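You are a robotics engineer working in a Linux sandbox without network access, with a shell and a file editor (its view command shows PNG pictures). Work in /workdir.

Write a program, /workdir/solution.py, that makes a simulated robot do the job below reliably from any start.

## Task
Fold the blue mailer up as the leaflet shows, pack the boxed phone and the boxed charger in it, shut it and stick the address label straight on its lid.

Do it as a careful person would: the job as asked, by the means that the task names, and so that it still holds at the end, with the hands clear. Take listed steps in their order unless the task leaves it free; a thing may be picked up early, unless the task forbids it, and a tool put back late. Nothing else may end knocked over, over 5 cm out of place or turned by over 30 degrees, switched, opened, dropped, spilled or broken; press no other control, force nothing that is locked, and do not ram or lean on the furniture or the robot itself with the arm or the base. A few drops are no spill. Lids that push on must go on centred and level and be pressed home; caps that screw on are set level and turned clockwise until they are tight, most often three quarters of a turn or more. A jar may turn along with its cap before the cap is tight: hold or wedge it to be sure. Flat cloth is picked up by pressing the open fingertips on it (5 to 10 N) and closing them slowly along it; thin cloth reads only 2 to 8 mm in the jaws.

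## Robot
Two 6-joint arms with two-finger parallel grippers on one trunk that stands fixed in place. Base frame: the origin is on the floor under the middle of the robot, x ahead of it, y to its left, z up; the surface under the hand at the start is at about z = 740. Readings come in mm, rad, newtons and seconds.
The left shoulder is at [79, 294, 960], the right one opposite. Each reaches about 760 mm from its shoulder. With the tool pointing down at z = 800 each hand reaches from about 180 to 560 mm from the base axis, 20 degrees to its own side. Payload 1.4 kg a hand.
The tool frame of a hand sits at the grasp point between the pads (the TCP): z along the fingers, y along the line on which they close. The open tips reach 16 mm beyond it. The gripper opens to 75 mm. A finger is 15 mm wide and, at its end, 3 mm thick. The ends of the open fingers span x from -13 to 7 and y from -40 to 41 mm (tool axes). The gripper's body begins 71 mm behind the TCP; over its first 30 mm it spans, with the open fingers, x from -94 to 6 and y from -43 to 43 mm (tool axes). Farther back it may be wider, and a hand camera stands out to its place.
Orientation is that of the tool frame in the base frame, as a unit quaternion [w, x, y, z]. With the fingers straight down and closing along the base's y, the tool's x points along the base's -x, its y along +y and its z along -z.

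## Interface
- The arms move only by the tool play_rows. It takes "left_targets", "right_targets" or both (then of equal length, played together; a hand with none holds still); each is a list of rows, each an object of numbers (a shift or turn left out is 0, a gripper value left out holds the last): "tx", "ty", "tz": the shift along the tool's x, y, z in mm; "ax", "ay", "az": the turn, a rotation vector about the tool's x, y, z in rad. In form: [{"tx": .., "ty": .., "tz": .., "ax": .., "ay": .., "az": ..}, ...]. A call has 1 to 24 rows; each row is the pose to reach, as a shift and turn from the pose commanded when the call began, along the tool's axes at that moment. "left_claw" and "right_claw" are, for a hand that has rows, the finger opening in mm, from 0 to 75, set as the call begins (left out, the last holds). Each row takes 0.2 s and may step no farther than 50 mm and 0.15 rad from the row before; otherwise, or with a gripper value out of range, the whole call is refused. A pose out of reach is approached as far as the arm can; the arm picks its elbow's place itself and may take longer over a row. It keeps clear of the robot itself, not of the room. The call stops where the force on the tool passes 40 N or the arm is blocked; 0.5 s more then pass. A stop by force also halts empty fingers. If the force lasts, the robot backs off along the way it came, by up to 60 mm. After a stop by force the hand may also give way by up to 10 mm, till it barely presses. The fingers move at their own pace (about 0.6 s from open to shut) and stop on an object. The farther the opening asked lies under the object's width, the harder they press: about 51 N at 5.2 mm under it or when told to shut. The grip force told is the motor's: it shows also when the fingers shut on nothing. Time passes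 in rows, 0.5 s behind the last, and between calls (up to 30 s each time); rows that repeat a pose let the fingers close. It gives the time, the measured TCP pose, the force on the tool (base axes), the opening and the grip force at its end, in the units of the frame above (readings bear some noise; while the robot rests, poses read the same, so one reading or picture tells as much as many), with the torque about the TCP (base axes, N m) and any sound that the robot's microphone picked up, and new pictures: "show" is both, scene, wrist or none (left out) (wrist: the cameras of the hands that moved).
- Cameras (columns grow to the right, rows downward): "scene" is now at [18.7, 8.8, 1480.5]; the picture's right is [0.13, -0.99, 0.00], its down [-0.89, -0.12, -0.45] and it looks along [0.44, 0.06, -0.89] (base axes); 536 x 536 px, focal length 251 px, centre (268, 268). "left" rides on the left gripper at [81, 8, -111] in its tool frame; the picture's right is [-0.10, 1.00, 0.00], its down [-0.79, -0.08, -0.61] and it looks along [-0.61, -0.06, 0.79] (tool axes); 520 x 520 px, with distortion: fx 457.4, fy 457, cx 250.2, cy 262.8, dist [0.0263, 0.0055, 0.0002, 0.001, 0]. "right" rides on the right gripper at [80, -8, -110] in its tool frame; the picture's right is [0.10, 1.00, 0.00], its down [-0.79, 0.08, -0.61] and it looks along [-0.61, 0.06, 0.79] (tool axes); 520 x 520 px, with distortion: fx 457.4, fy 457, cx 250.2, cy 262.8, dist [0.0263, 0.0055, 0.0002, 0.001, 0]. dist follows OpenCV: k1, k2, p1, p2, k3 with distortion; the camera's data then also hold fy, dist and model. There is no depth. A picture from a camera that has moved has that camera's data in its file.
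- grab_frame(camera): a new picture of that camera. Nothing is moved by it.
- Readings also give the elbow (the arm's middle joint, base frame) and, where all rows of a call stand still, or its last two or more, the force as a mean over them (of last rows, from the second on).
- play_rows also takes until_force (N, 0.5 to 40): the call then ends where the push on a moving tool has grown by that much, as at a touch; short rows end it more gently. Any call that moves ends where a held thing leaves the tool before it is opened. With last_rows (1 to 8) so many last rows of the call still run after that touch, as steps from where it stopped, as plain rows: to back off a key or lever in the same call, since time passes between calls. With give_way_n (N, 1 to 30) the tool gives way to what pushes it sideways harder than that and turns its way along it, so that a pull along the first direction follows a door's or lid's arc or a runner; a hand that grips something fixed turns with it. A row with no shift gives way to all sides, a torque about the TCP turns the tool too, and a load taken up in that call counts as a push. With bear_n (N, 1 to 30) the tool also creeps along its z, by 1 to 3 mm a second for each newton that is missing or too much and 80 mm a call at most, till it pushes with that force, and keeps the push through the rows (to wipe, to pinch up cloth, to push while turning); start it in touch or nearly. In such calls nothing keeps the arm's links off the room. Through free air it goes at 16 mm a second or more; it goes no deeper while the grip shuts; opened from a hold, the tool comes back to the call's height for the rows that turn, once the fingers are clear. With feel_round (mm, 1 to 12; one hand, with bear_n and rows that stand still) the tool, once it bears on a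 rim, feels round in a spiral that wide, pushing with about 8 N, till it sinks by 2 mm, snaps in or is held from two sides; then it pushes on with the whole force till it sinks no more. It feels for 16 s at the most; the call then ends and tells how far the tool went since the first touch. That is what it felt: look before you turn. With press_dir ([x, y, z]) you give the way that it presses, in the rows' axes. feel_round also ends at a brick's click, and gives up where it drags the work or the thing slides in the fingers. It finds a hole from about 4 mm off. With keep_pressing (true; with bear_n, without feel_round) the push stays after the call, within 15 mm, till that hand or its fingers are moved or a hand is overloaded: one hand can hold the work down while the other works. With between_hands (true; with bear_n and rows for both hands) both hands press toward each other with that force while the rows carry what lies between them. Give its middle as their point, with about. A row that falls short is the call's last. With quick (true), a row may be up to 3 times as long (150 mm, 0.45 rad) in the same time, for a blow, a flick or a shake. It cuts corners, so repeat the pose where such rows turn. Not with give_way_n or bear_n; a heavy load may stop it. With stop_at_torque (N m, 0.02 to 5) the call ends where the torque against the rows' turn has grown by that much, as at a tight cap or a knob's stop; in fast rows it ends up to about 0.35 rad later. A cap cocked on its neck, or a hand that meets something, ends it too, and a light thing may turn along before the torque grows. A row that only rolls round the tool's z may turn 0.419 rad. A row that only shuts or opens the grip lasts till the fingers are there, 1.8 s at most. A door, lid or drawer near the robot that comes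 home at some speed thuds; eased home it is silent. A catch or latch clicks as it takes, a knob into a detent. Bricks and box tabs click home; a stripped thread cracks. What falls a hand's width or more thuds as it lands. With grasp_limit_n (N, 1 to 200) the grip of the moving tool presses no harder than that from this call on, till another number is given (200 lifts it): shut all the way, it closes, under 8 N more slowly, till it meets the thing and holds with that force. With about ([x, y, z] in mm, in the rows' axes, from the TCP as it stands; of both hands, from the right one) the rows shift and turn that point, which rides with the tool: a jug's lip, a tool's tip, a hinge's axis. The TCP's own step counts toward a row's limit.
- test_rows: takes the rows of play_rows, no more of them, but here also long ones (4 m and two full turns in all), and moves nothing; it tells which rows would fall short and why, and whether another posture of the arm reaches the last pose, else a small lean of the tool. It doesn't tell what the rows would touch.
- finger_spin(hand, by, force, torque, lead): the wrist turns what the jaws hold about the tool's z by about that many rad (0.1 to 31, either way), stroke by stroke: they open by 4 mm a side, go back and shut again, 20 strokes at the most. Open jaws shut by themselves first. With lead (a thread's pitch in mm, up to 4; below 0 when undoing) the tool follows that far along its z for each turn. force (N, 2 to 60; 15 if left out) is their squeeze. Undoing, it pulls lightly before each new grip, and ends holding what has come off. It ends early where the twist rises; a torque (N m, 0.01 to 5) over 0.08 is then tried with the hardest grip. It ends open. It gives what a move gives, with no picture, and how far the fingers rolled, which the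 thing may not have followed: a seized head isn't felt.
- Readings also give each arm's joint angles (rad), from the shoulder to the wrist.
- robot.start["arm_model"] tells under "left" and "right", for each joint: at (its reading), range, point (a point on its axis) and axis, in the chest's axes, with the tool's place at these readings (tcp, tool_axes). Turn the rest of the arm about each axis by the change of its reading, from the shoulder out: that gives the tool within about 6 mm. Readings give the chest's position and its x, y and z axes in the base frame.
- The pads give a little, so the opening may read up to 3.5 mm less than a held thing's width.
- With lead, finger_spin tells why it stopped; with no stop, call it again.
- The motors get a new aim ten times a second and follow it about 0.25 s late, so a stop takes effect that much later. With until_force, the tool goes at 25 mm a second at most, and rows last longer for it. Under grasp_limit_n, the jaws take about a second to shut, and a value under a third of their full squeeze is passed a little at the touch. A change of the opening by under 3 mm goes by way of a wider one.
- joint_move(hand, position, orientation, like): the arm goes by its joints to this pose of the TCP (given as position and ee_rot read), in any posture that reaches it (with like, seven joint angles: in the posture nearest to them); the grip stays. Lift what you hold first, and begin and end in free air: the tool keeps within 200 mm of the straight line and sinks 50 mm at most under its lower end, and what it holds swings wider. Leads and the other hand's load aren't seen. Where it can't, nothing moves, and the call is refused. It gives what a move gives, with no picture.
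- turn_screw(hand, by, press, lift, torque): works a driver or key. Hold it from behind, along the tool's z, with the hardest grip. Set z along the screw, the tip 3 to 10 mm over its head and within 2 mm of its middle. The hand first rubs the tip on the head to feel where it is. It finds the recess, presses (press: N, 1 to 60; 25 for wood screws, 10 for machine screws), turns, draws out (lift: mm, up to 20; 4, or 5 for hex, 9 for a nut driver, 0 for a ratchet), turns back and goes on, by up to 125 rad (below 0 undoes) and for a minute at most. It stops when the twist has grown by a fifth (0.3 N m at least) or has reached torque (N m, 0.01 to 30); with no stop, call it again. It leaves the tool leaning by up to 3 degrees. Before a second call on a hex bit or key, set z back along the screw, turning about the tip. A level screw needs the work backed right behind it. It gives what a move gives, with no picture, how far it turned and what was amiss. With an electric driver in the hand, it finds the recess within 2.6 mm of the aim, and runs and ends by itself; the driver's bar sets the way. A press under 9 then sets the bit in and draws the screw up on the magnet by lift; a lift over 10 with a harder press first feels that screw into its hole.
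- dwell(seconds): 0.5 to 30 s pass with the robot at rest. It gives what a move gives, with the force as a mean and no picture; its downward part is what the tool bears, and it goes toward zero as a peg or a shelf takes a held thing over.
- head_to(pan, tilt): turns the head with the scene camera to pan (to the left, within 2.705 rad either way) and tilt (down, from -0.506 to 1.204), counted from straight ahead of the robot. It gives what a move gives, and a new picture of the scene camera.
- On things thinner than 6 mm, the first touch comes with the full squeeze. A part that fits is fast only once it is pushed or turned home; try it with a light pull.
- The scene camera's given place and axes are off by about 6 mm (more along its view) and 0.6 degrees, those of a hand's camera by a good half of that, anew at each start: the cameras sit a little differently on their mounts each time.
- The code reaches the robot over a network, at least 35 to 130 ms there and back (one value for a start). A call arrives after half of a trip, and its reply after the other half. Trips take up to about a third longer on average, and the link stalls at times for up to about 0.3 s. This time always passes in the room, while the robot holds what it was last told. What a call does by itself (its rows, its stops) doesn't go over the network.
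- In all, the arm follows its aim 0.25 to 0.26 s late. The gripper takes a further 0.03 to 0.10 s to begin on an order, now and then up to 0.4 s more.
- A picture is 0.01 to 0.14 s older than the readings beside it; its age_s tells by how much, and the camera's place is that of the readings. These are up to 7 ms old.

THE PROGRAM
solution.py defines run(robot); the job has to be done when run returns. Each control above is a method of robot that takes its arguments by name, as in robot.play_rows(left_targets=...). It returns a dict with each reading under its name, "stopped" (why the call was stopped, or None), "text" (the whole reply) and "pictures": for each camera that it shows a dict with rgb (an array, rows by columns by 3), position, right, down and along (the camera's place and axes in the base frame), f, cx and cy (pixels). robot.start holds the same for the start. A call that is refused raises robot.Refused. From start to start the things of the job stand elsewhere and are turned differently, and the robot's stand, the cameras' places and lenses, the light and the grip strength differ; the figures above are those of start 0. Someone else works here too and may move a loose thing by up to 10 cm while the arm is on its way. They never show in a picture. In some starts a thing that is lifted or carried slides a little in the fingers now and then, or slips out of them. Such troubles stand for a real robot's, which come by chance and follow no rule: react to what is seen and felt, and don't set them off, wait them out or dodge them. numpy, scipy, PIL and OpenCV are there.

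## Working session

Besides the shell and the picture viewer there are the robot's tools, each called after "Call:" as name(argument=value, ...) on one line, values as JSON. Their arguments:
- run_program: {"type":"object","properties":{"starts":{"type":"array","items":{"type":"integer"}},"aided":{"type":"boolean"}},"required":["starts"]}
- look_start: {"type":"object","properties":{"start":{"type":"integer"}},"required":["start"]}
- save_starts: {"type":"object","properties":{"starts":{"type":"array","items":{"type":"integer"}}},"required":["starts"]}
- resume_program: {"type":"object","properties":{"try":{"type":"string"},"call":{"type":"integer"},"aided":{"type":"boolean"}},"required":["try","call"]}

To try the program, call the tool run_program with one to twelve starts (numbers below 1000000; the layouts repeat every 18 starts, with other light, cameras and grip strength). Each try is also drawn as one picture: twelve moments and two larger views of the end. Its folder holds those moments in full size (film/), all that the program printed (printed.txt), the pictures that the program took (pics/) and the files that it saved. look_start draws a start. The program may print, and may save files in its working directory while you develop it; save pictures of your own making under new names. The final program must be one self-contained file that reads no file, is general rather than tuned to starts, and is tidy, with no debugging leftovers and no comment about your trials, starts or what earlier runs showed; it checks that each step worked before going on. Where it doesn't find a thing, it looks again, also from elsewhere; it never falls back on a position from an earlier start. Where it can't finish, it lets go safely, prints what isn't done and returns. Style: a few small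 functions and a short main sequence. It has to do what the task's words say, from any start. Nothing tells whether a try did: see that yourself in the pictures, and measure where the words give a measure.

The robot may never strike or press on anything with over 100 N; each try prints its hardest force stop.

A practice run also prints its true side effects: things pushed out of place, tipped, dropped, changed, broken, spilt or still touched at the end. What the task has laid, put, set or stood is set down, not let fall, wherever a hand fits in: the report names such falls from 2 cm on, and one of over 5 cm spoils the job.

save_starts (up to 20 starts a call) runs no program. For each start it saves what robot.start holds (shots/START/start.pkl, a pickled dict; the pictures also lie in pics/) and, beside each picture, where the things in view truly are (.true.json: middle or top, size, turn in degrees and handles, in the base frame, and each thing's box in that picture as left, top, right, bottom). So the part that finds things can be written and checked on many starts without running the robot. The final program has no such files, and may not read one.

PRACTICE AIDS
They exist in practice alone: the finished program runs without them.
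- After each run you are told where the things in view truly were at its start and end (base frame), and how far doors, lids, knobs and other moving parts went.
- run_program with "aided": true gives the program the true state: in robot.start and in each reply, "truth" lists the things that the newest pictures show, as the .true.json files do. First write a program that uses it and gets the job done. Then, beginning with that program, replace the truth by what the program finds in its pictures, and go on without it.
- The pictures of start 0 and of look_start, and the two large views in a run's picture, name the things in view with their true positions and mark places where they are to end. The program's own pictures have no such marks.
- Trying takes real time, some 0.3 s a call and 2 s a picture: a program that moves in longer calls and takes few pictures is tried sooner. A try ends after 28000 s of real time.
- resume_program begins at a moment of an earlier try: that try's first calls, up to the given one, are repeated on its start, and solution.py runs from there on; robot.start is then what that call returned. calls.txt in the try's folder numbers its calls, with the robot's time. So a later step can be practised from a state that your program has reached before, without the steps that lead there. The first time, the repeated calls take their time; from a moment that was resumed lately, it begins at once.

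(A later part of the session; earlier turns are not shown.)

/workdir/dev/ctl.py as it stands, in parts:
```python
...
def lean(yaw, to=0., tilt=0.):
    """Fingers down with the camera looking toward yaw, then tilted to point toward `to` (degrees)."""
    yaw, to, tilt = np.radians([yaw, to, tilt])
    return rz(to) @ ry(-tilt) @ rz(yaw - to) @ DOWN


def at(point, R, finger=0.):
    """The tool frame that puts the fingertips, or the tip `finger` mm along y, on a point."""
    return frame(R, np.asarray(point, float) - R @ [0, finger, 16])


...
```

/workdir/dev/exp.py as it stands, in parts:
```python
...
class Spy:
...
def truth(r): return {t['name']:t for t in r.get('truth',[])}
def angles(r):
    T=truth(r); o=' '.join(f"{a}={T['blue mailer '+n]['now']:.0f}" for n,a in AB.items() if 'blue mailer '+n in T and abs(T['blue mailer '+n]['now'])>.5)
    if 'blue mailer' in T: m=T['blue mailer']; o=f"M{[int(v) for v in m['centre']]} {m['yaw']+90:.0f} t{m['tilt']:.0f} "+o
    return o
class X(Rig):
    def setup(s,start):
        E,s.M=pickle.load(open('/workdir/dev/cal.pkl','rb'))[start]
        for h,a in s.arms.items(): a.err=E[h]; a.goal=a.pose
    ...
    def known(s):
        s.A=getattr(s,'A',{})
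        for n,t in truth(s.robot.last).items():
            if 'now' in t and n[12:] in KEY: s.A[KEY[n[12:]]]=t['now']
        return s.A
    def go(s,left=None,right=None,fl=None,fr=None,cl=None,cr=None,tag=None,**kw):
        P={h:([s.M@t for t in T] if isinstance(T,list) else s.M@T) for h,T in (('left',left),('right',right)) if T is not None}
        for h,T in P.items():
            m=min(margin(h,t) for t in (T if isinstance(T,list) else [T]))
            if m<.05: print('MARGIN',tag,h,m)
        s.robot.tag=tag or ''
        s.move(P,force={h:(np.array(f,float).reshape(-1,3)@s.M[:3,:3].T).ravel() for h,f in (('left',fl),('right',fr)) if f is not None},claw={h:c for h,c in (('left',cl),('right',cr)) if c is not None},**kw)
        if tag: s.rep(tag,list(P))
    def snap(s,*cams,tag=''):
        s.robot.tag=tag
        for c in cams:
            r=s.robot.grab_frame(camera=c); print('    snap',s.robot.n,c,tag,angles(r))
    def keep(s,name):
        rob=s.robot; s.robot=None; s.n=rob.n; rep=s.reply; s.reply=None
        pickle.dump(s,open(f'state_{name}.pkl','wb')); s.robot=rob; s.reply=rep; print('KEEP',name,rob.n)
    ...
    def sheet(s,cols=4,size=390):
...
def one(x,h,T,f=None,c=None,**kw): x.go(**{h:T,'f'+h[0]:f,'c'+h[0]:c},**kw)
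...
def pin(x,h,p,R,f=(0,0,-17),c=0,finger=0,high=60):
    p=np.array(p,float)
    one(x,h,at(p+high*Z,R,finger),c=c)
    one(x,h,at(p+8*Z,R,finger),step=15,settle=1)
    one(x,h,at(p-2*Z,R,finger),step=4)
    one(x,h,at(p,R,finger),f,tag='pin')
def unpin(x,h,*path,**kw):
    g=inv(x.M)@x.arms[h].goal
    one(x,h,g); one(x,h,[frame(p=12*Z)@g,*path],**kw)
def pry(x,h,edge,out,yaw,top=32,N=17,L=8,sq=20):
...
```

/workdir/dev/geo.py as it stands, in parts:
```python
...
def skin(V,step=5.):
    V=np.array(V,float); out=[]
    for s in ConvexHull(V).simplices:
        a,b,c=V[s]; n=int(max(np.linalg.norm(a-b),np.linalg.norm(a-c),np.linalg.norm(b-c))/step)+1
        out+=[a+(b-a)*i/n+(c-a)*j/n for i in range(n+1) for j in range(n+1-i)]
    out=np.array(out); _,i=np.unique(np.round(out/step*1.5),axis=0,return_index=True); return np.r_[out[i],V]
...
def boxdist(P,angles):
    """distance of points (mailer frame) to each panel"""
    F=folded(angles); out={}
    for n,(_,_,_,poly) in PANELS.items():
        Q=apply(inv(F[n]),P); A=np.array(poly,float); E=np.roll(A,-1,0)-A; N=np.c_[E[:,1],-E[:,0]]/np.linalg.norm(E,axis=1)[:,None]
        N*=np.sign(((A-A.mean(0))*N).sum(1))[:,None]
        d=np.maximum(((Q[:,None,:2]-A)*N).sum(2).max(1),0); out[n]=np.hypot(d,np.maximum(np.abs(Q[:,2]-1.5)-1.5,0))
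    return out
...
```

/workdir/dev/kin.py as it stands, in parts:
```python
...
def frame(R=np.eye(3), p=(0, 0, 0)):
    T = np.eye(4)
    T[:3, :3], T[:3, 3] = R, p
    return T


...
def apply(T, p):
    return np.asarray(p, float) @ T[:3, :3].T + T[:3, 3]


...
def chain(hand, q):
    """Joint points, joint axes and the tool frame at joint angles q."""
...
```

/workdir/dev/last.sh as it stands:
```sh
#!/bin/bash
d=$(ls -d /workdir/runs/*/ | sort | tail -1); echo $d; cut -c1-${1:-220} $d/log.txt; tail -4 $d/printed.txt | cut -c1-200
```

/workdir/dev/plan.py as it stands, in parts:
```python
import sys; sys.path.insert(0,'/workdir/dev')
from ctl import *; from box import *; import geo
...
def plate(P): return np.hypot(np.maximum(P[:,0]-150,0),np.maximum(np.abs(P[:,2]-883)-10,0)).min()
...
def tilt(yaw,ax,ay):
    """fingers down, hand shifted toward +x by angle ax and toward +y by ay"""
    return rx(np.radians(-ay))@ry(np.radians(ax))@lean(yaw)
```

```bash
cd /workdir && cat > dev/opt.py <<'E'
"""fast clearance model + a small optimiser for hand orientations"""
import sys; sys.path.insert(0,'/workdir/dev')
from plan import *
from scipy.optimize import differential_evolution
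from scipy.spatial import cKDTree
B=geo.box
def edges(V,step=9.):
    from scipy.spatial import ConvexHull
    return geo.skin(V,step)
CF=np.r_[edges(B((-12,6),(0,4.5),(8,))+B((-40,6),(0,10),(-25,))),edges(B((-40,6),(0,10),(-25,))+B((-70,6),(0,24),(-62,)),14),edges(B((-90,6),(0,24),(-71,-62)),20)]
CB=np.r_[edges(B((-94,6),(-43,43),(-71,-101)),25),edges(geo.cyl([-44,0,-100],[-44,0,-195],30),25)]; CR=edges(B((-70,-20),(-57,57),(-73,-88)),25)
CC={h:np.r_[edges(B((72,105),(8*s-14,8*s+14),(-138,-105)),25),[(x,0,-124) for x in range(0,80,15)]] for h,s in SIDE.items()}
def cloud(h,T,w):
    f=np.r_[CF+[0,w/2,0],(CF+[0,w/2,0])*[1,-1,1]]
    return apply(T,f),apply(T,np.r_[CB,CR] if w<45 else CB),apply(T,CC[h])
def panels(P,A,skip=()):
    d=geo.boxdist(P,A); return min([(v.min(),n) for n,v in d.items() if n not in skip],key=lambda t:t[0])
def score(H,A,places,skip={},verbose=False):
    """H: hand -> (T,w) in the mailer frame. Slack (mm) of the tightest limit."""
    S={}; C={h:cloud(h,T,w) for h,(T,w) in H.items()}
    for h,(T,w) in H.items():
        f,b,c=C[h]; d,n=panels(f,A,skip.get(h,())+('base',)); S[f'{h[0]}.fing~{n}']=(d-2)*3
        d,n=panels(np.r_[b,c],A); S[f'{h[0]}.body~{n}']=(d-6)*1.5
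        S[h[0]+'.table']=min(b[:,2].min(),c[:,2].min())-8
        m=pl=wl=1e3
        for p in places:
            M=frame(rz(np.radians([*p,0][2])),[*p[:2],740]); q=ik(h,M@T)
            if q is None: m=min(m,-.3-np.linalg.norm(apply(M@T,[-44,0,-166])[:2]-[60,300*SIDE[h]])/2000); continue
            m=min(m,(q-Q_MIN).min(),(Q_MAX-q).min(),q[2]-.4); J=chain(h,q)[0]
            pl=min(pl,plate(apply(M,b))-35,plate(apply(M,c))-10,plate(np.array([J[3],(2*J[3]+J[2])/3]))-65)
            wl=min(wl,530-(J[3:5,0]-p[0]+np.abs(J[3:5,1]-p[1])).max()-45)
        S[h[0]+'.ik']=(m-.1)*100; S[h[0]+'.plate']=pl; S[h[0]+'.wall']=wl
    if len(H)==2:
        L,R=C['left'],C['right']
        S['bodies']=cKDTree(L[1]).query(R[1])[0].min()-40; S['hands']=cKDTree(np.vstack(L)).query(np.vstack(R))[0].min()-18
    if verbose: return ' '.join(f'{k}:{v:.0f}' for k,v in sorted(S.items(),key=lambda t:t[1])[:4])
    v=np.array(list(S.values())); return np.exp(-np.clip(v,-60,200)/8).sum()
def solve(cases,bounds,places,seed=0,iters=25,pop=8,extra=lambda x:0,x0=None):
    f=lambda x: np.log(sum(score(H,A,places,sk) for _,H,A,sk in cases(x)))+extra(x)
    r=differential_evolution(f,bounds,seed=seed,maxiter=iters,popsize=pop,polish=False,x0=x0,mutation=(.4,.9),recombination=.85)
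    show(cases,r.x,places); return r.x
def show(cases,x,places):
    print(np.round(x))
    for tag,H,A,sk in cases(x): print('  ',tag,score(H,A,places,sk,True))
def arc(hinge,out,a,r,off=0.):
    a=np.radians(a); out=np.array(out,float)
    return np.array(hinge,float)+r*(np.cos(a)*out+np.sin(a)*Z)+off*(np.sin(a)*out-np.cos(a)*Z)
E
cat > dev/t.py <<'E'
from opt import *
import time
PL=[(400,-15),(400,110),(400,240)]
def cases(x):
    Hd=(at([x[0],-10,3],tilt(*x[1:4])),0)
    for a,r,off in ((20,55,8),(70,48,6),(122,48,4),(165,48,4)):
        W=(at(arc([-51.6,x[8],1.5],[-1,0,0],a,r,off),tilt(x[4],np.interp(a,[20,165],x[5:7]),x[7])),0)
        yield a,({'left':W,'right':Hd} if a<130 else {'left':W}),{'front':a,'back':90},{'left':('front',) if a<50 else ()}
t=time.time()
solve(cases,[(-5,20),(-70,170),(-40,20),(-55,0),(-160,90),(-45,-10),(-45,20),(0,50),(0,30)],PL,seed=int(sys.argv[1]),iters=20,pop=6); print(time.time()-t)
E
cd dev; (timeout 500 python3 t.py 0 > /tmp/a.txt &  timeout 500 python3 t.py 1 > /tmp/b.txt; wait); cat /tmp/a.txt /tmp/b.txt
```

```text
[ -4. 113. -11. -40.  -1. -23. -37.  40.  30.]
   20 l.ik:14 bodies:17 l.plate:25 r.table:27
   70 l.fing~front:-6 r.body~front:-1 l.plate:13 l.ik:19
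   122 r.fing~front:-6 l.fing~front:-1 bodies:4 r.body~front:5
   165 l.fing~front:6 l.table:19 l.ik:32 l.body~('wing', 1):42
239.02094316482544
[ -2.  -1. -30. -26. -81. -13. -28.  41.  30.]
   20 r.body~lid:11 bodies:12 l.ik:19 l.table:23
   70 l.fing~front:-6 r.body~front:8 hands:21 l.ik:26
   122 r.fing~front:-6 r.body~front:4 l.fing~front:5 hands:9
   165 l.fing~front:8 l.table:16 l.body~('inner', 1):35 l.ik:36
233.36333775520325
```

```bash
cd /workdir && cat >> dev/exp.py <<'E'
def tilt(yaw,ax,ay): return rx(np.radians(-ay))@ry(np.radians(ax))@lean(yaw)
def locate(x):
    """update the mailer frame from truth (rounded to 1 mm / 1 deg; the yaw from the hinge points)"""
    r=x.robot.grab_frame(camera='scene'); T=truth(r); x.known(); m=T['blue mailer']
    P,Q=[(0,0)],[m['centre'][:2]]
    for n,p in (('front wall',(-51.6,0)),('back wall',(51.6,0)),('left outer wall',(0,93.2)),('right outer wall',(0,-93.2))):
        if 'blue mailer '+n in T: P.append(p); Q.append(T['blue mailer '+n]['pivot'][:2])
    P,Q=np.array(P,float),np.array(Q,float); a=np.radians(m['yaw']+90)
    H=(P-P.mean(0)).T@(Q-Q.mean(0))
    if len(P)>3: a=np.arctan2(H[0,1]-H[1,0],H[0,0]+H[1,1])
    x.M=frame(rz(a),[*(Q.mean(0)-rz(a)[:2,:2]@P.mean(0)),740]); print('    located',x.robot.n,x.M[:2,3],round(np.degrees(a),1),angles(r))
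def park(x,*hands):
    for h in hands:
        g=inv(x.M)@x.arms[h].goal; up=frame(p=max(0,110-g[2,3])*Z)@g
        one(x,h,[up,inv(x.M)@at([330,x.M[1,3]+SIDE[h]*270,890],lean(0,0,10))],step=40)
def drag(x,h,to,yaw=0):
    R=lean(90*-SIDE[h]); pin(x,h,[-10,0,3],R,(0,0,-16),75); M=frame(rz(np.radians(yaw)),[*to,740]); D=inv(x.M)@M
    f=D[:3,3]/(np.linalg.norm(D[:3,3])+3)*5.5
    one(x,h,D@at([-10,0,3],R),f+[0,0,-16],step=8,tag='drag'); unpin(x,h)
E
cat > solution.py <<'E'
import sys; sys.path.insert(0,'/workdir/dev')
from exp import *
def W(a): return tilt(0,np.interp(a,[45,70,115],[-14,-3,8]),np.interp(a,[45,95,170],[50,40,20]))
def BP(a,y=70): return at(arc([51.6,y,1.5],[1,0,0],a,np.interp(a,[45,95],[115,100]),4),W(a))
def BF(a,f): return arc([0,0,0],[1,0,0],a,-1.,-f)
def run(robot):
    x=X(Spy(robot)); x.setup('start0')
    x.go(left=at([0,150,100],lean(-80)),right=at([-50,-220,120],lean(0)),cl=75,cr=0)
    pry(x,'left',[-114.6,45,0],[-1,0,0],-90)
    pry(x,'left',[25,223,0],[0,1,0],0,top=40,N=14,L=2,sq=14)
    pry(x,'right',[25,-223,0],[0,-1,0],0,top=40,N=14,L=2,sq=14)
    locate(x); x.keep('pried')
    x.go(left=at([165,175,70],W(0)),right=at([-100,0,70],tilt(80,5,-10)),cl=0,cr=0)
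    x.go(right=at([-102,0,22],tilt(80,5,-10)),left=at([165,165,12],W(0)),step=15,settle=1)
    x.go(right=at([-104,0,1],tilt(80,5,-10)),step=4)
    x.go(right=at([-104,0,3],tilt(80,5,-10)),fr=[0,0,-8],tag='rock',show='scene'); x.snap('left')
    x.go(left=at([165,70,8],W(0)),step=10,tag='under',show='both')
    H=tilt(90,-8,-20)
    unpin(x,'right',at([-100,0,45],tilt(80,5,-10)),at([0,0,45],H),step=8,tag='let go',show='scene')
    x.go(right=at([0,0,1],H),fr=[0,0,-2],step=6)
    x.go(right=at([0,0,3],H),fr=[0,0,-18],tag='pin',show='scene')
    for a in (12,25,45,65):
        x.go(left=BP(a),fl=BF(a,3.5),step=8,tag=f'lift{a}',show='both' if a in(25,65) else 'none')
    x.go(left=[BP(20),BP(15,170)],step=12,tag='back')
    unpin(x,'right'); park(x,'left'); locate(x); x.keep('cracked')
    x.sheet()
E
```

```text
(no output)
```

Call:
run_program(starts=[0], aided=true)

```text
start 0: the program ran to its end; ended at 108 s after 52 calls; force stops 0; side effects: none; picture: runs/023_start0/film.png
truly, at the start (base frame, mm): blue mailer middle [376.0, 36.0, 741.0], turned -86.0 degrees; boxed phone middle [547.0, -158.0, 749.0], turned 46.0 degrees; blue mailer inside top [380.0, 37.0, 743.0], turned -86.0 degrees; boxed charger middle [366.0, -279.0, 750.0], turned 77.0 degrees; address label middle [414.0, 384.0, 815.0], turned -90.0 degrees; blue mailer left wall top middle [363.0, 196.0, 741.0], turned to -0.0 degrees (shut 90.0, open 0.0); blue mailer left outer wall middle [366.0, 161.0, 741.0], turned to -0.0 degrees (shut 90.0, open 0.0); blue mailer left inner wall middle [360.0, 229.0, 741.0], turned to -0.0 degrees (shut 90.0, open 0.0); blue mailer left front ear middle [286.0, 142.0, 741.0], turned to -0.0 degrees (shut 90.0, open 0.0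); blue mailer left back ear middle [448.0, 155.0, 741.0], turned to 0.0 degrees (shut 90.0, open 0.0); blue mailer front wall middle [293.0, 30.0, 741.0], turned to 0.0 degrees (shut 90.0, open 0.0); blue mailer right front ear middle [303.0, -82.0, 741.0], turned to -0.0 degrees (shut 90.0, open 0.0); blue mailer back wall middle [459.0, 43.0, 741.0], turned to -0.0 degrees (shut 90.0, open 0.0); blue mailer left lid wing middle [531.0, 154.0, 741.0], turned to 0.0 degrees (shut 90.0, open 0.0); label feeder middle [457.0, 384.0, 777.0], turned -90.0 degrees; blue mailer right inner wall middle [391.0, -157.0, 741.0], turned to -0.0 degrees (shut 90.0, open 0.0)
truly, at the end (base frame, mm): blue mailer middle [376.0, 19.0, 746.0], turned -96.0 degrees; boxed phone middle [548.0, -158.0, 749.0], turned 46.0 degrees; blue mailer inside top [380.0, 18.0, 747.0], turned -96.0 degrees; address label middle [414.0, 384.0, 815.0], turned -90.0 degrees; blue mailer front wall middle [294.0, 27.0, 746.0], turned to 10.2 degrees (shut 90.0, open 0.0); blue mailer back wall middle [458.0, 11.0, 752.0], turned to 1.5 degrees (shut 90.0, open 0.0); blue mailer left outer wall middle [388.0, 143.0, 745.0], turned to 0.4 degrees (shut 90.0, open 0.0); blue mailer left front ear middle [306.0, 139.0, 745.0], turned to 0.0 degrees (shut 90.0, open 0.0); blue mailer left back ear middle [468.0, 123.0, 751.0], turned to 0.0 degrees (shut 90.0, open 0.0); blue mailer right outer wall middle [363.0, -106.0, 747.0], turned to 0.4 degrees (shut 90.0, open 0.0); blue mailer right front ear middle [284.0, -85.0, 746.0], turned to 0.0 degrees (shut 90.0, open 0.0); blue mailer right back ear middle [446.0, -101.0, 753.0], turned to 0.0 degrees (shut 90.0, open 0.0); blue mailer left wall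 top middle [391.0, 178.0, 745.0], turned to -0.9 degrees (shut 90.0, open 0.0); blue mailer lid middle [539.0, 3.0, 761.0], turned to 1.2 degrees (shut 90.0, open 0.0); blue mailer right wall top middle [360.0, -140.0, 747.0], turned to -0.7 degrees (shut 90.0, open 0.0); blue mailer left inner wall middle [394.0, 211.0, 753.0], turned to 16.3 degrees (shut 90.0, open 0.0)
truly, parts that move: blue mailer left wall top turns from 90 (shut) to 0 (open) degrees: -0 at the start, -1 to 4.9 on the way, -0.9 at the end; blue mailer left outer wall turns from 90 (shut) to 0 (open) degrees: -0 at the start, -0.2 to 0.4 on the way, 0.4 at the end; blue mailer left inner wall turns from 90 (shut) to 0 (open) degrees: -0 at the start, -0.3 to 41.1 on the way, 16.3 at the end; blue mailer left front ear turns from 90 (shut) to 0 (open) degrees: -0 at the start, -0 to -0 on the way, 0 at the end; blue mailer left back ear turns from 90 (shut) to 0 (open) degrees: 0 at the start, 0 to 0 on the way, 0 at the end; blue mailer front wall turns from 90 (shut) to 0 (open) degrees: 0 at the start, 0 to 34.7 on the way, 10.2 at the end; blue mailer right front ear turns from 90 (shut) to 0 (open) degrees: -0 at the start, -0 to -0 on the way, 0 at the end; blue mailer back wall turns from 90 (shut) to 0 (open) degrees: -0 at the start, -0.2 to 10.3 on the way, 1.5 at the end
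```

```bash
cd /workdir && dev/last.sh
```

```text
/workdir/runs/023_start0/
  6 pin        l [-83.6  43.5   1.2] e[-2.1 -1.5  0.5] f[ -0.5   0.1 -17.2] w75 r15 | M[376, 36, 741] 4 t0  
  7 close      l [-84.7  44.1   0.9] e[-6.6 -0.9  0. ] f[ -0.1   0.3 -18.4] w62 r19 | M[374, 36, 742] 5 t0  
  8 crack      l [-83.9  43.9   9. ] e[ 0.1 -0.1 -0.4] f[ -3.4  -0.8 -16.8] w59 r19 | M[374, 36, 741] 5 t0 F=15 
  9 pried      l [-76.4  44.5  17.4] e[ 3.7  0.6 -1.2] f[ -0.3  -1.1 -16.2] w59 r20 | M[374, 36, 741] 5 t0 F=35 
 11 off        l [-92.6  43.7  79.3] e[-1.  -0.1 -0.1] f[0.3 0.2 0.7] w75 r6 | M[374, 36, 742] 5 t0 F=12 
 16 pin        l [ 22.  193.4   0.9] e[-3.   3.5  0.2] f[  0.1  -0.3 -13.1] w75 r12 | M[374, 36, 742] 5 t0  
 17 close      l [ 21.8 193.1   1.1] e[-3.2  6.6  0.2] f[  0.1  -0.6 -13.9] w68 r13 | M[374, 38, 742] 4 t0 lt=1 
 18 crack      l [ 22.4 193.3   9.8] e[ 0.9  0.9 -0.3] f[  0.3   2.2 -13.5] w63 r14 | M[374, 38, 742] 4 t0 lt=5 li=11 
 19 pried      l [ 21.9 185.3  21.4] e[-0.4 -1.4 -1.8] f[  0.8   0.2 -12.5] w57 r16 | M[374, 37, 742] 5 t0 lt=2 li=41 
 21 off        l [ 21.8 201.1  77.9] e[-0.4  2.  -1.5] f[-0.  -0.4  1.6] w75 r4 | M[374, 37, 742] 5 t0 lt=-1 li=16 
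 26 pin        r [  25.6 -191.6    1.9] e[ 0.6 -1.7  1.2] f[  0.    0.1 -13.7] w74 r13 | M[374, 37, 742] 5 t0 lt=-1 li=16 
 27 close      r [  25.4 -192.8    1.6] e[ 0.4 -6.3  0.7] f[ -0.    0.9 -14.4] w64 r13 | M[374, 36, 742] 5 t0 lt=-1 li=16 
 28 crack      r [  25.7 -193.9    9.9] e[ 0.4 -1.8  0.3] f[  0.3  -2.2 -13.8] w58 r15 | M[374, 36, 742] 5 t0 lt=-1 li=16 rt=1 ri=14 
 29 pried      r [  25.1 -184.    21.3] e[-0.5  3.9 -0.3] f[  0.8  -0.9 -13.2] w57 r18 | M[374, 36, 742] 5 t0 lt=-1 li=16 rt=1 ri=41 
 31 off        r [  26.3 -202.5   79.3] e[ 0.7 -0.4 -0.1] f[-0.   0.2 -0.9] w75 r8 | M[374, 36, 742] 5 t0 lt=-1 li=16 rt=-1 ri=17 
    located 32 [374.3  36. ] 5.0 M[374, 36, 742] 5 t0 lt=-1 li=16 rt=-1 ri=17
KEEP pried 32
 37 rock       r [-103.5   -0.     5.1] e[ 0.5 -0.   2.1] f[-0.1  0.2 -8.4] w0 r7 | M[374, 36, 749] 5 t8 F=8 lt=-1 li=16 
    snap 38 left  M[374, 36, 749] 5 t8 F=8 lt=-1 li=16
 39 under      l [165.1  72.4   6.8] e[ 0.1  2.4 -1.2] f[ 0.3 -1.2 -0.7] w0 r7 | M[374, 20, 751] -4 t10 F=10 lt=-1 lw=2 
 41 let go     r [-0.5 -3.  43.1] e[-0.5 -3.  -1.9] f[-0.1  0.2 -0.1] w0 r3 | M[374, 17, 749] -5 t7 F=10 lt=-1 lw=2 
 43 pin        r [-6.  -5.6  3.5] e[-6.  -5.6  0.5] f[  0.1   0.6 -18.3] w0 r18 | M[375, 17, 741] -5 t0 F=10 B=10 Lid=2 lt=-1 lw=9 l.fing~lid:0 l.fing~wing+:0
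 44 lift12     l [160.4  68.6  23.3] e[-4.5 -1.4  1.8] f[-0.6 -0.7  2.1] w0 r12 | M[375, 17, 741] -5 t0 F=10 B=10 Lid=3 lt=-1 lw=24 l.fing~wing+:0
 45 lift25     l [146.8  67.   49.5] e[-10.7  -3.    3. ] f[-0.  -1.   1.5] w0 r6 | M[375, 17, 741] -5 t0 F=10 B=8 Lid=3 lt=-1 lw=13 
 46 lift45     l [118.5  64.5  79.6] e[-17.2  -5.5  -0.4] f[-0.5  0.1  0.7] w0 r8 | M[375, 17, 741] -5 t0 F=10 B=8 Lid=3 lt=-1 li=16 lw=13 
 47 lift65     l [78.4 64.9 97.9] e[-22.9  -5.1  -0.7] f[-0.5  0.9 -0. ] w0 r3 | M[375, 17, 741] -5 t0 F=10 B=8 lt=-1 li=16 lw=13 
 48 back       l [162.3 169.3  26.1] e[-1.4 -0.7 -1.3] f[-0.6  0.9  0.7] w0 r3 | M[375, 17, 741] -5 t0 F=10 B=8 lt=-1 li=16 lw=13 
    located 52 [376.  19.] -5.5 M[376, 19, 746] -6 t4 F=10 B=2 Lid=1 lt=-1 rt=-1
KEEP cracked 52
```

```bash
cd /workdir; ls; ls dev runs; cat solution.py
```

```text
dev
pics
runs
shots
solution.py
start0
v
dev:
__pycache__
box.py
cal.pkl
clr.py
clr2.py
ctl.py
errm.py
exp.py
fitfk.py
fits.pkl
geo.py
kin.py
last.sh
lay.py
mkcal.py
opt.py
plan.py
raw.py
t.py
t2.py
tmpl.py
vis0.py

runs:
002_start0
003_start0
003_start3
004_start0
005_start0
006_start0
007_start0
008_start0
009_start0
010_start0
011_start0
012_start0
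013_start0
014_start0
015_start0
016_start0
017_start0
018_start0
019_start0
020_start0
021_start0
022_start0
023_start0
import sys; sys.path.insert(0,'/workdir/dev')
from exp import *
def W(a): return tilt(0,np.interp(a,[45,70,115],[-14,-3,8]),np.interp(a,[45,95,170],[50,40,20]))
def BP(a,y=70): return at(arc([51.6,y,1.5],[1,0,0],a,np.interp(a,[45,95],[115,100]),4),W(a))
def BF(a,f): return arc([0,0,0],[1,0,0],a,-1.,-f)
def run(robot):
    x=X(Spy(robot)); x.setup('start0')
    x.go(left=at([0,150,100],lean(-80)),right=at([-50,-220,120],lean(0)),cl=75,cr=0)
    pry(x,'left',[-114.6,45,0],[-1,0,0],-90)
    pry(x,'left',[25,223,0],[0,1,0],0,top=40,N=14,L=2,sq=14)
    pry(x,'right',[25,-223,0],[0,-1,0],0,top=40,N=14,L=2,sq=14)
    locate(x); x.keep('pried')
    x.go(left=at([165,175,70],W(0)),right=at([-100,0,70],tilt(80,5,-10)),cl=0,cr=0)
    x.go(right=at([-102,0,22],tilt(80,5,-10)),left=at([165,165,12],W(0)),step=15,settle=1)
    x.go(right=at([-104,0,1],tilt(80,5,-10)),step=4)
    x.go(right=at([-104,0,3],tilt(80,5,-10)),fr=[0,0,-8],tag='rock',show='scene'); x.snap('left')
    x.go(left=at([165,70,8],W(0)),step=10,tag='under',show='both')
    H=tilt(90,-8,-20)
    unpin(x,'right',at([-100,0,45],tilt(80,5,-10)),at([0,0,45],H),step=8,tag='let go',show='scene')
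    x.go(right=at([0,0,1],H),fr=[0,0,-2],step=6)
    x.go(right=at([0,0,3],H),fr=[0,0,-18],tag='pin',show='scene')
    for a in (12,25,45,65):
        x.go(left=BP(a),fl=BF(a,3.5),step=8,tag=f'lift{a}',show='both' if a in(25,65) else 'none')
    x.go(left=[BP(20),BP(15,170)],step=12,tag='back')
    unpin(x,'right'); park(x,'left'); locate(x); x.keep('cracked')
    x.sheet()
```

```bash
cd /workdir/dev; wc -l *.py; cat kin.py ctl.py
```

```text
   29 box.py
   26 clr.py
   19 clr2.py
  148 ctl.py
   33 errm.py
  146 exp.py
   35 fitfk.py
   48 geo.py
  107 kin.py
   23 lay.py
   24 mkcal.py
   47 opt.py
   31 plan.py
   26 raw.py
   10 t.py
   11 t2.py
   75 tmpl.py
   15 vis0.py
  853 total
import numpy as np
from scipy.spatial.transform import Rotation as Rot

SIDE = {'left': 1, 'right': -1}
Q_MIN = np.array([-2.583, -1.535, 0.035, -1.535, 0.035, -2.059])
Q_MAX = np.array([3.019, 2.059, 3.054, 1.535, 3.106, 2.059])
FLANGE = np.array([[0., 0, 1], [0, 1, 0], [-1, 0, 0]])
DOWN = np.diag([-1., 1, -1])


def rx(a):
    c, s = np.cos(a), np.sin(a)
    return np.array([[1, 0, 0], [0, c, -s], [0, s, c]])


def ry(a):
    c, s = np.cos(a), np.sin(a)
    return np.array([[c, 0, s], [0, 1, 0], [-s, 0, c]])


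def rz(a):
    c, s = np.cos(a), np.sin(a)
    return np.array([[c, -s, 0], [s, c, 0], [0, 0, 1]])


def frame(R=np.eye(3), p=(0, 0, 0)):
    T = np.eye(4)
    T[:3, :3], T[:3, 3] = R, p
    return T


def inv(T):
    return frame(T[:3, :3].T, -T[:3, :3].T @ T[:3, 3])


def apply(T, p):
    return np.asarray(p, float) @ T[:3, :3].T + T[:3, 3]


def twist(v):
    return frame(Rot.from_rotvec(v[3:]).as_matrix(), v[:3])


def untwist(T):
    return np.r_[T[:3, 3], Rot.from_matrix(T[:3, :3]).as_rotvec()]


def chain(hand, q):
    """Joint points, joint axes and the tool frame at joint angles q."""
    s = SIDE[hand]
    p0 = np.array([60., 300 * s, 960])
    R0 = rz(-s * q[0])
    p1 = p0 + R0 @ [20, 0, 0]
    p2 = p1 + R0 @ ry(q[1]) @ [0, 0, 264]
    p3 = p2 + R0 @ ry(q[1] + q[2] - np.pi / 2) @ [245, 0, 60]
    R3 = R0 @ ry(q[1] + q[2] + q[3] - np.pi / 2)
    p4 = p3 + R3 @ [74, 0, 0]
    R4 = R3 @ rz(s * (q[4] - np.pi / 2))
    R5 = R4 @ rx(-s * q[5])
    axes = np.array([[0, 0, -s], R0[:, 1], R0[:, 1], R0[:, 1], s * R3[:, 2], -s * R4[:, 0]])
    return np.array([p0, p1, p2, p3, p4, p4]), axes, frame(R5 @ FLANGE, p4 + R5 @ [166.3, 0, -44])


def fk(hand, q):
    return chain(hand, q)[2]


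def jacobian(hand, q):
    points, axes, T = chain(hand, q)
    return np.vstack([np.cross(axes, T[:3, 3] - points).T, axes.T])


def ik(hand, T):
    """Joint angles for a tool frame, or None where the arm is too short."""
    s = SIDE[hand]
    w = apply(T, [-44, 0, -166.3]) - [60, 300 * s, 960]
    turn = np.arctan2(w[1], w[0])
    M = rz(-turn) @ T[:3, :3] @ FLANGE.T
    yaw, pitch = np.arcsin(M[1, 0]), np.arctan2(-M[2, 0], M[0, 0])
    if pitch < -np.pi / 2:
        pitch += 2 * np.pi
    N = rz(-yaw) @ ry(-pitch) @ M
    u, v = np.hypot(w[0], w[1]) - 20 - 74 * np.cos(pitch), w[2] + 74 * np.sin(pitch)
    fore, d = np.hypot(245, 60), np.hypot(u, v)
    c = (d * d - 264 ** 2 - fore ** 2) / (2 * 264 * fore)
    if abs(c) > 1:
        return None
    bend = np.arccos(c)
    q1 = np.arctan2(u, v) - np.arctan2(fore * np.sin(bend), 264 + fore * c)
    q2 = bend + np.arctan2(60, 245)
    return np.array([-s * turn, q1, q2, pitch + np.pi / 2 - q1 - q2, np.pi / 2 + s * yaw, -s * np.arctan2(N[2, 1], N[1, 1])])


def margin(hand, T):
    """How far (rad) the nearest joint is from its limit at this tool frame; below 0 if out of reach."""
    q = ik(hand, T)
    return -1. if q is None else min((q - Q_MIN).min(), (Q_MAX - q).min(), q[2] - 0.4)


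def blend(A, B, t):
    turn = Rot.from_matrix(A[:3, :3].T @ B[:3, :3]).as_rotvec()
    return frame(A[:3, :3] @ Rot.from_rotvec(turn * t).as_matrix(), A[:3, 3] + t * (B[:3, 3] - A[:3, 3]))


def gap(A, B):
    d = untwist(inv(A) @ B)
    return np.linalg.norm(d[:3]), np.linalg.norm(d[3:])
from kin import *

STIFF = np.array([80, 80, 80, 10, 10, 10]) * 1e3       # N mm / rad
DRAG = np.array([6, 16, 11, 7, 3, 8]) * 1e-3           # joint friction as a lag, rad
HOME_Q = np.array([.4, .6, 1.5, 1., 1.57, 0])
# joint zeros, flex under gravity, gain errors, backlash, arm mount, camera mount
ARM_SPREAD = np.r_[.015, .02, .02, .03, .03, .05, 0, 2e-3, 4e-3, .015, .01, .01, np.full(6, .01), np.full(6, 2e-3),
                   1, 1, 1, .01, .015, .005, 4, 4, 4, .005, .005, .005]


def sag(hand, q):
    """Torque (N m) of the arm's own weight about each joint."""
    points, axes, T = chain(hand, q)
    spots = [(points[1] + points[2]) / 2, (points[2] + points[3]) / 2, (points[3] + points[4]) / 2, apply(T, [-35, 0, -115])]
    out = np.zeros(6)
    for spot, mass, n in zip(spots, (1.4, 1., .5, .9), (2, 3, 4, 6)):
        arm = spot - points[:n]
        out[:n] += mass * 9.81e-3 * (axes[:n, 1] * arm[:, 0] - axes[:n, 0] * arm[:, 1])
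    return out


def true_tool(hand, q, way, e):
    """Where the tool is at motor angles q, by the error model e."""
    base = frame(p=[60, 300 * SIDE[hand], 960])
    bent = q + e[:6] + e[6:12] * sag(hand, q) + e[12:18] * (q - HOME_Q) + e[18:24] * way
    return base @ twist(e[24:30]) @ inv(base) @ fk(hand, bent)


def read_tool(reply, hand):
    return frame(Rot.from_quat(np.array(reply[hand + '_ee_rot'])[[1, 2, 3, 0]]).as_matrix(), reply[hand + '_position'])


class Arm:
    def __init__(self, hand, reply):
        self.hand = hand
        self.err = np.zeros(len(ARM_SPREAD))
        self.aim = read_tool(reply, hand)
        self.way = np.zeros(6)
        self.load = np.zeros(6)
        self.wrench = np.zeros(6)
        self.read(reply)
        self.goal_q = self.q
        self.goal = self.pose

    def read(self, reply):
        self.q = ik(self.hand, read_tool(reply, self.hand))
        self.width = reply[self.hand + '_width']

    @property
    def pose(self):
        return true_tool(self.hand, self.q, self.way, self.err)

    @property
    def lag(self):
        return ik(self.hand, self.aim) - self.q

    def motors(self, T):
        q = ik(self.hand, T)
        for _ in range(3):
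            q = q + ik(self.hand, T) - ik(self.hand, true_tool(self.hand, q, self.way, self.err))
        return q

    def push(self):
        """Force (N) that the fingertips exert, from how far the joints lag."""
        J = jacobian(self.hand, self.q)
        arm = self.pose[:3, :3] @ [0, 0, 16]
        J = J[:3] + np.cross(J[3:].T, arm).T
        w = 1 / (STIFF * DRAG)
        return np.linalg.lstsq(J.T * w[:, None], STIFF * (self.lag - .7 * DRAG * self.way) * w, rcond=None)[0]

    def command(self, T, force):
        q = self.motors(T)
        self.way = np.clip(self.way + (q - self.goal_q) / 1.5e-3, -1, 1)
        J = jacobian(self.hand, q)
        torque = J.T @ np.r_[force[:3], np.cross(T[:3, :3] @ [0, 0, 16], force[:3]) + (force[3:] if len(force) > 3 else 0)]
        self.goal, self.goal_q, self.wrench = T, q, force
        return fk(self.hand, np.clip(q + DRAG * self.way + torque / STIFF + self.load, Q_MIN + .02, Q_MAX - .02))

    def mend(self, force):
        """The aim that takes out what the joints still miss of their goal."""
        miss = self.goal_q - self.q
        back = (miss * self.way < 0) & (np.abs(miss) > 2e-3)
        step = miss * np.where((miss * self.way > 0) | back, 1, 0) + np.where(back, -1.6 * DRAG * self.way, 0)
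        self.way = np.where(back, -self.way, self.way)
        return fk(self.hand, ik(self.hand, self.aim) + step)


def lean(yaw, to=0., tilt=0.):
    """Fingers down with the camera looking toward yaw, then tilted to point toward `to` (degrees)."""
    yaw, to, tilt = np.radians([yaw, to, tilt])
    return rz(to) @ ry(-tilt) @ rz(yaw - to) @ DOWN


def at(point, R, finger=0.):
    """The tool frame that puts the fingertips, or the tip `finger` mm along y, on a point."""
    return frame(R, np.asarray(point, float) - R @ [0, finger, 16])


class Rig:
    def __init__(self, robot):
        self.robot = robot
        self.reply = robot.start
        self.arms = {hand: Arm(hand, robot.start) for hand in SIDE}

    def play(self, aims, **options):
        rows = {hand + '_targets': [dict(zip(('tx', 'ty', 'tz', 'ax', 'ay', 'az'), map(float, untwist(inv(self.arms[hand].aim) @ T))))
                                    for T in path] for hand, path in aims.items()}
        self.reply = self.robot.play_rows(**rows, **options)
        for hand, path in aims.items():
            self.arms[hand].aim = path[-1]
        for arm in self.arms.values():
            arm.read(self.reply)
        if 'now the measured' in self.reply['text']:
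            for hand in aims:
                arm = self.arms[hand]
                arm.aim, arm.goal, arm.goal_q, arm.wrench = read_tool(self.reply, hand), arm.pose, arm.q, np.zeros(6)

    def move(self, paths, step=25., force=None, claw=None, settle=0, hold=0, show='none', **options):
        """Take the hands through their lists of true tool frames, side by side."""
        paths = {hand: [self.arms[hand].goal] + (path if isinstance(path, list) else [path]) for hand, path in paths.items()}
        force = {hand: np.resize(np.r_[(force or {}).get(hand, np.zeros(3)), 0, 0, 0], 6) for hand in paths}
        begin = {hand: self.arms[hand].wrench for hand in paths}
        count = max(map(len, paths.values())) - 1
        aims = {hand: [] for hand in paths}
        for k in range(count):
            legs = {hand: (path[min(k, len(path) - 1)], path[min(k + 1, len(path) - 1)]) for hand, path in paths.items()}
            n = int(np.ceil(max(1, *(max(d / step, a / min(.11, step / 100)) for d, a in (gap(*leg) for leg in legs.values())),
                                *(np.linalg.norm((force[hand] - begin[hand])[:3]) / 7 / count for hand in paths))))
            for hand, leg in legs.items():
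                for i in range(n):
                    aim = self.arms[hand].command(blend(*leg, (i + 1) / n), begin[hand] + (force[hand] - begin[hand]) * (k + (i + 1) / n) / count)
                    aims[hand].append(aim)
        dense = {hand: [] for hand in aims}
        last = {hand: self.arms[hand].aim for hand in aims}
        for k in range(len(next(iter(aims.values())))):
            n = int(np.ceil(max(1, *(max(d / 45, a / .14) for d, a in (gap(last[hand], aims[hand][k]) for hand in aims)))))
            for hand in aims:
                dense[hand] += [blend(last[hand], aims[hand][k], (i + 1) / n) for i in range(n)]
                last[hand] = aims[hand][k]
        for hand in dense:
            dense[hand] += [last[hand]] * hold
        count = len(next(iter(dense.values())))
        claws = {hand + '_claw': float(width) for hand, width in (claw or {}).items()}
        for k in range(0, count, 24):
            self.play({hand: path[k:k + 24] for hand, path in dense.items()}, show=show if k + 24 >= count and not settle else 'none', **claws, **options)
            claws = {}
        for k in range(settle):
            self.play({hand: [self.arms[hand].mend(force.get(hand, np.zeros(3)))] for hand in paths}, show=show if k == settle - 1 else 'none')
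```

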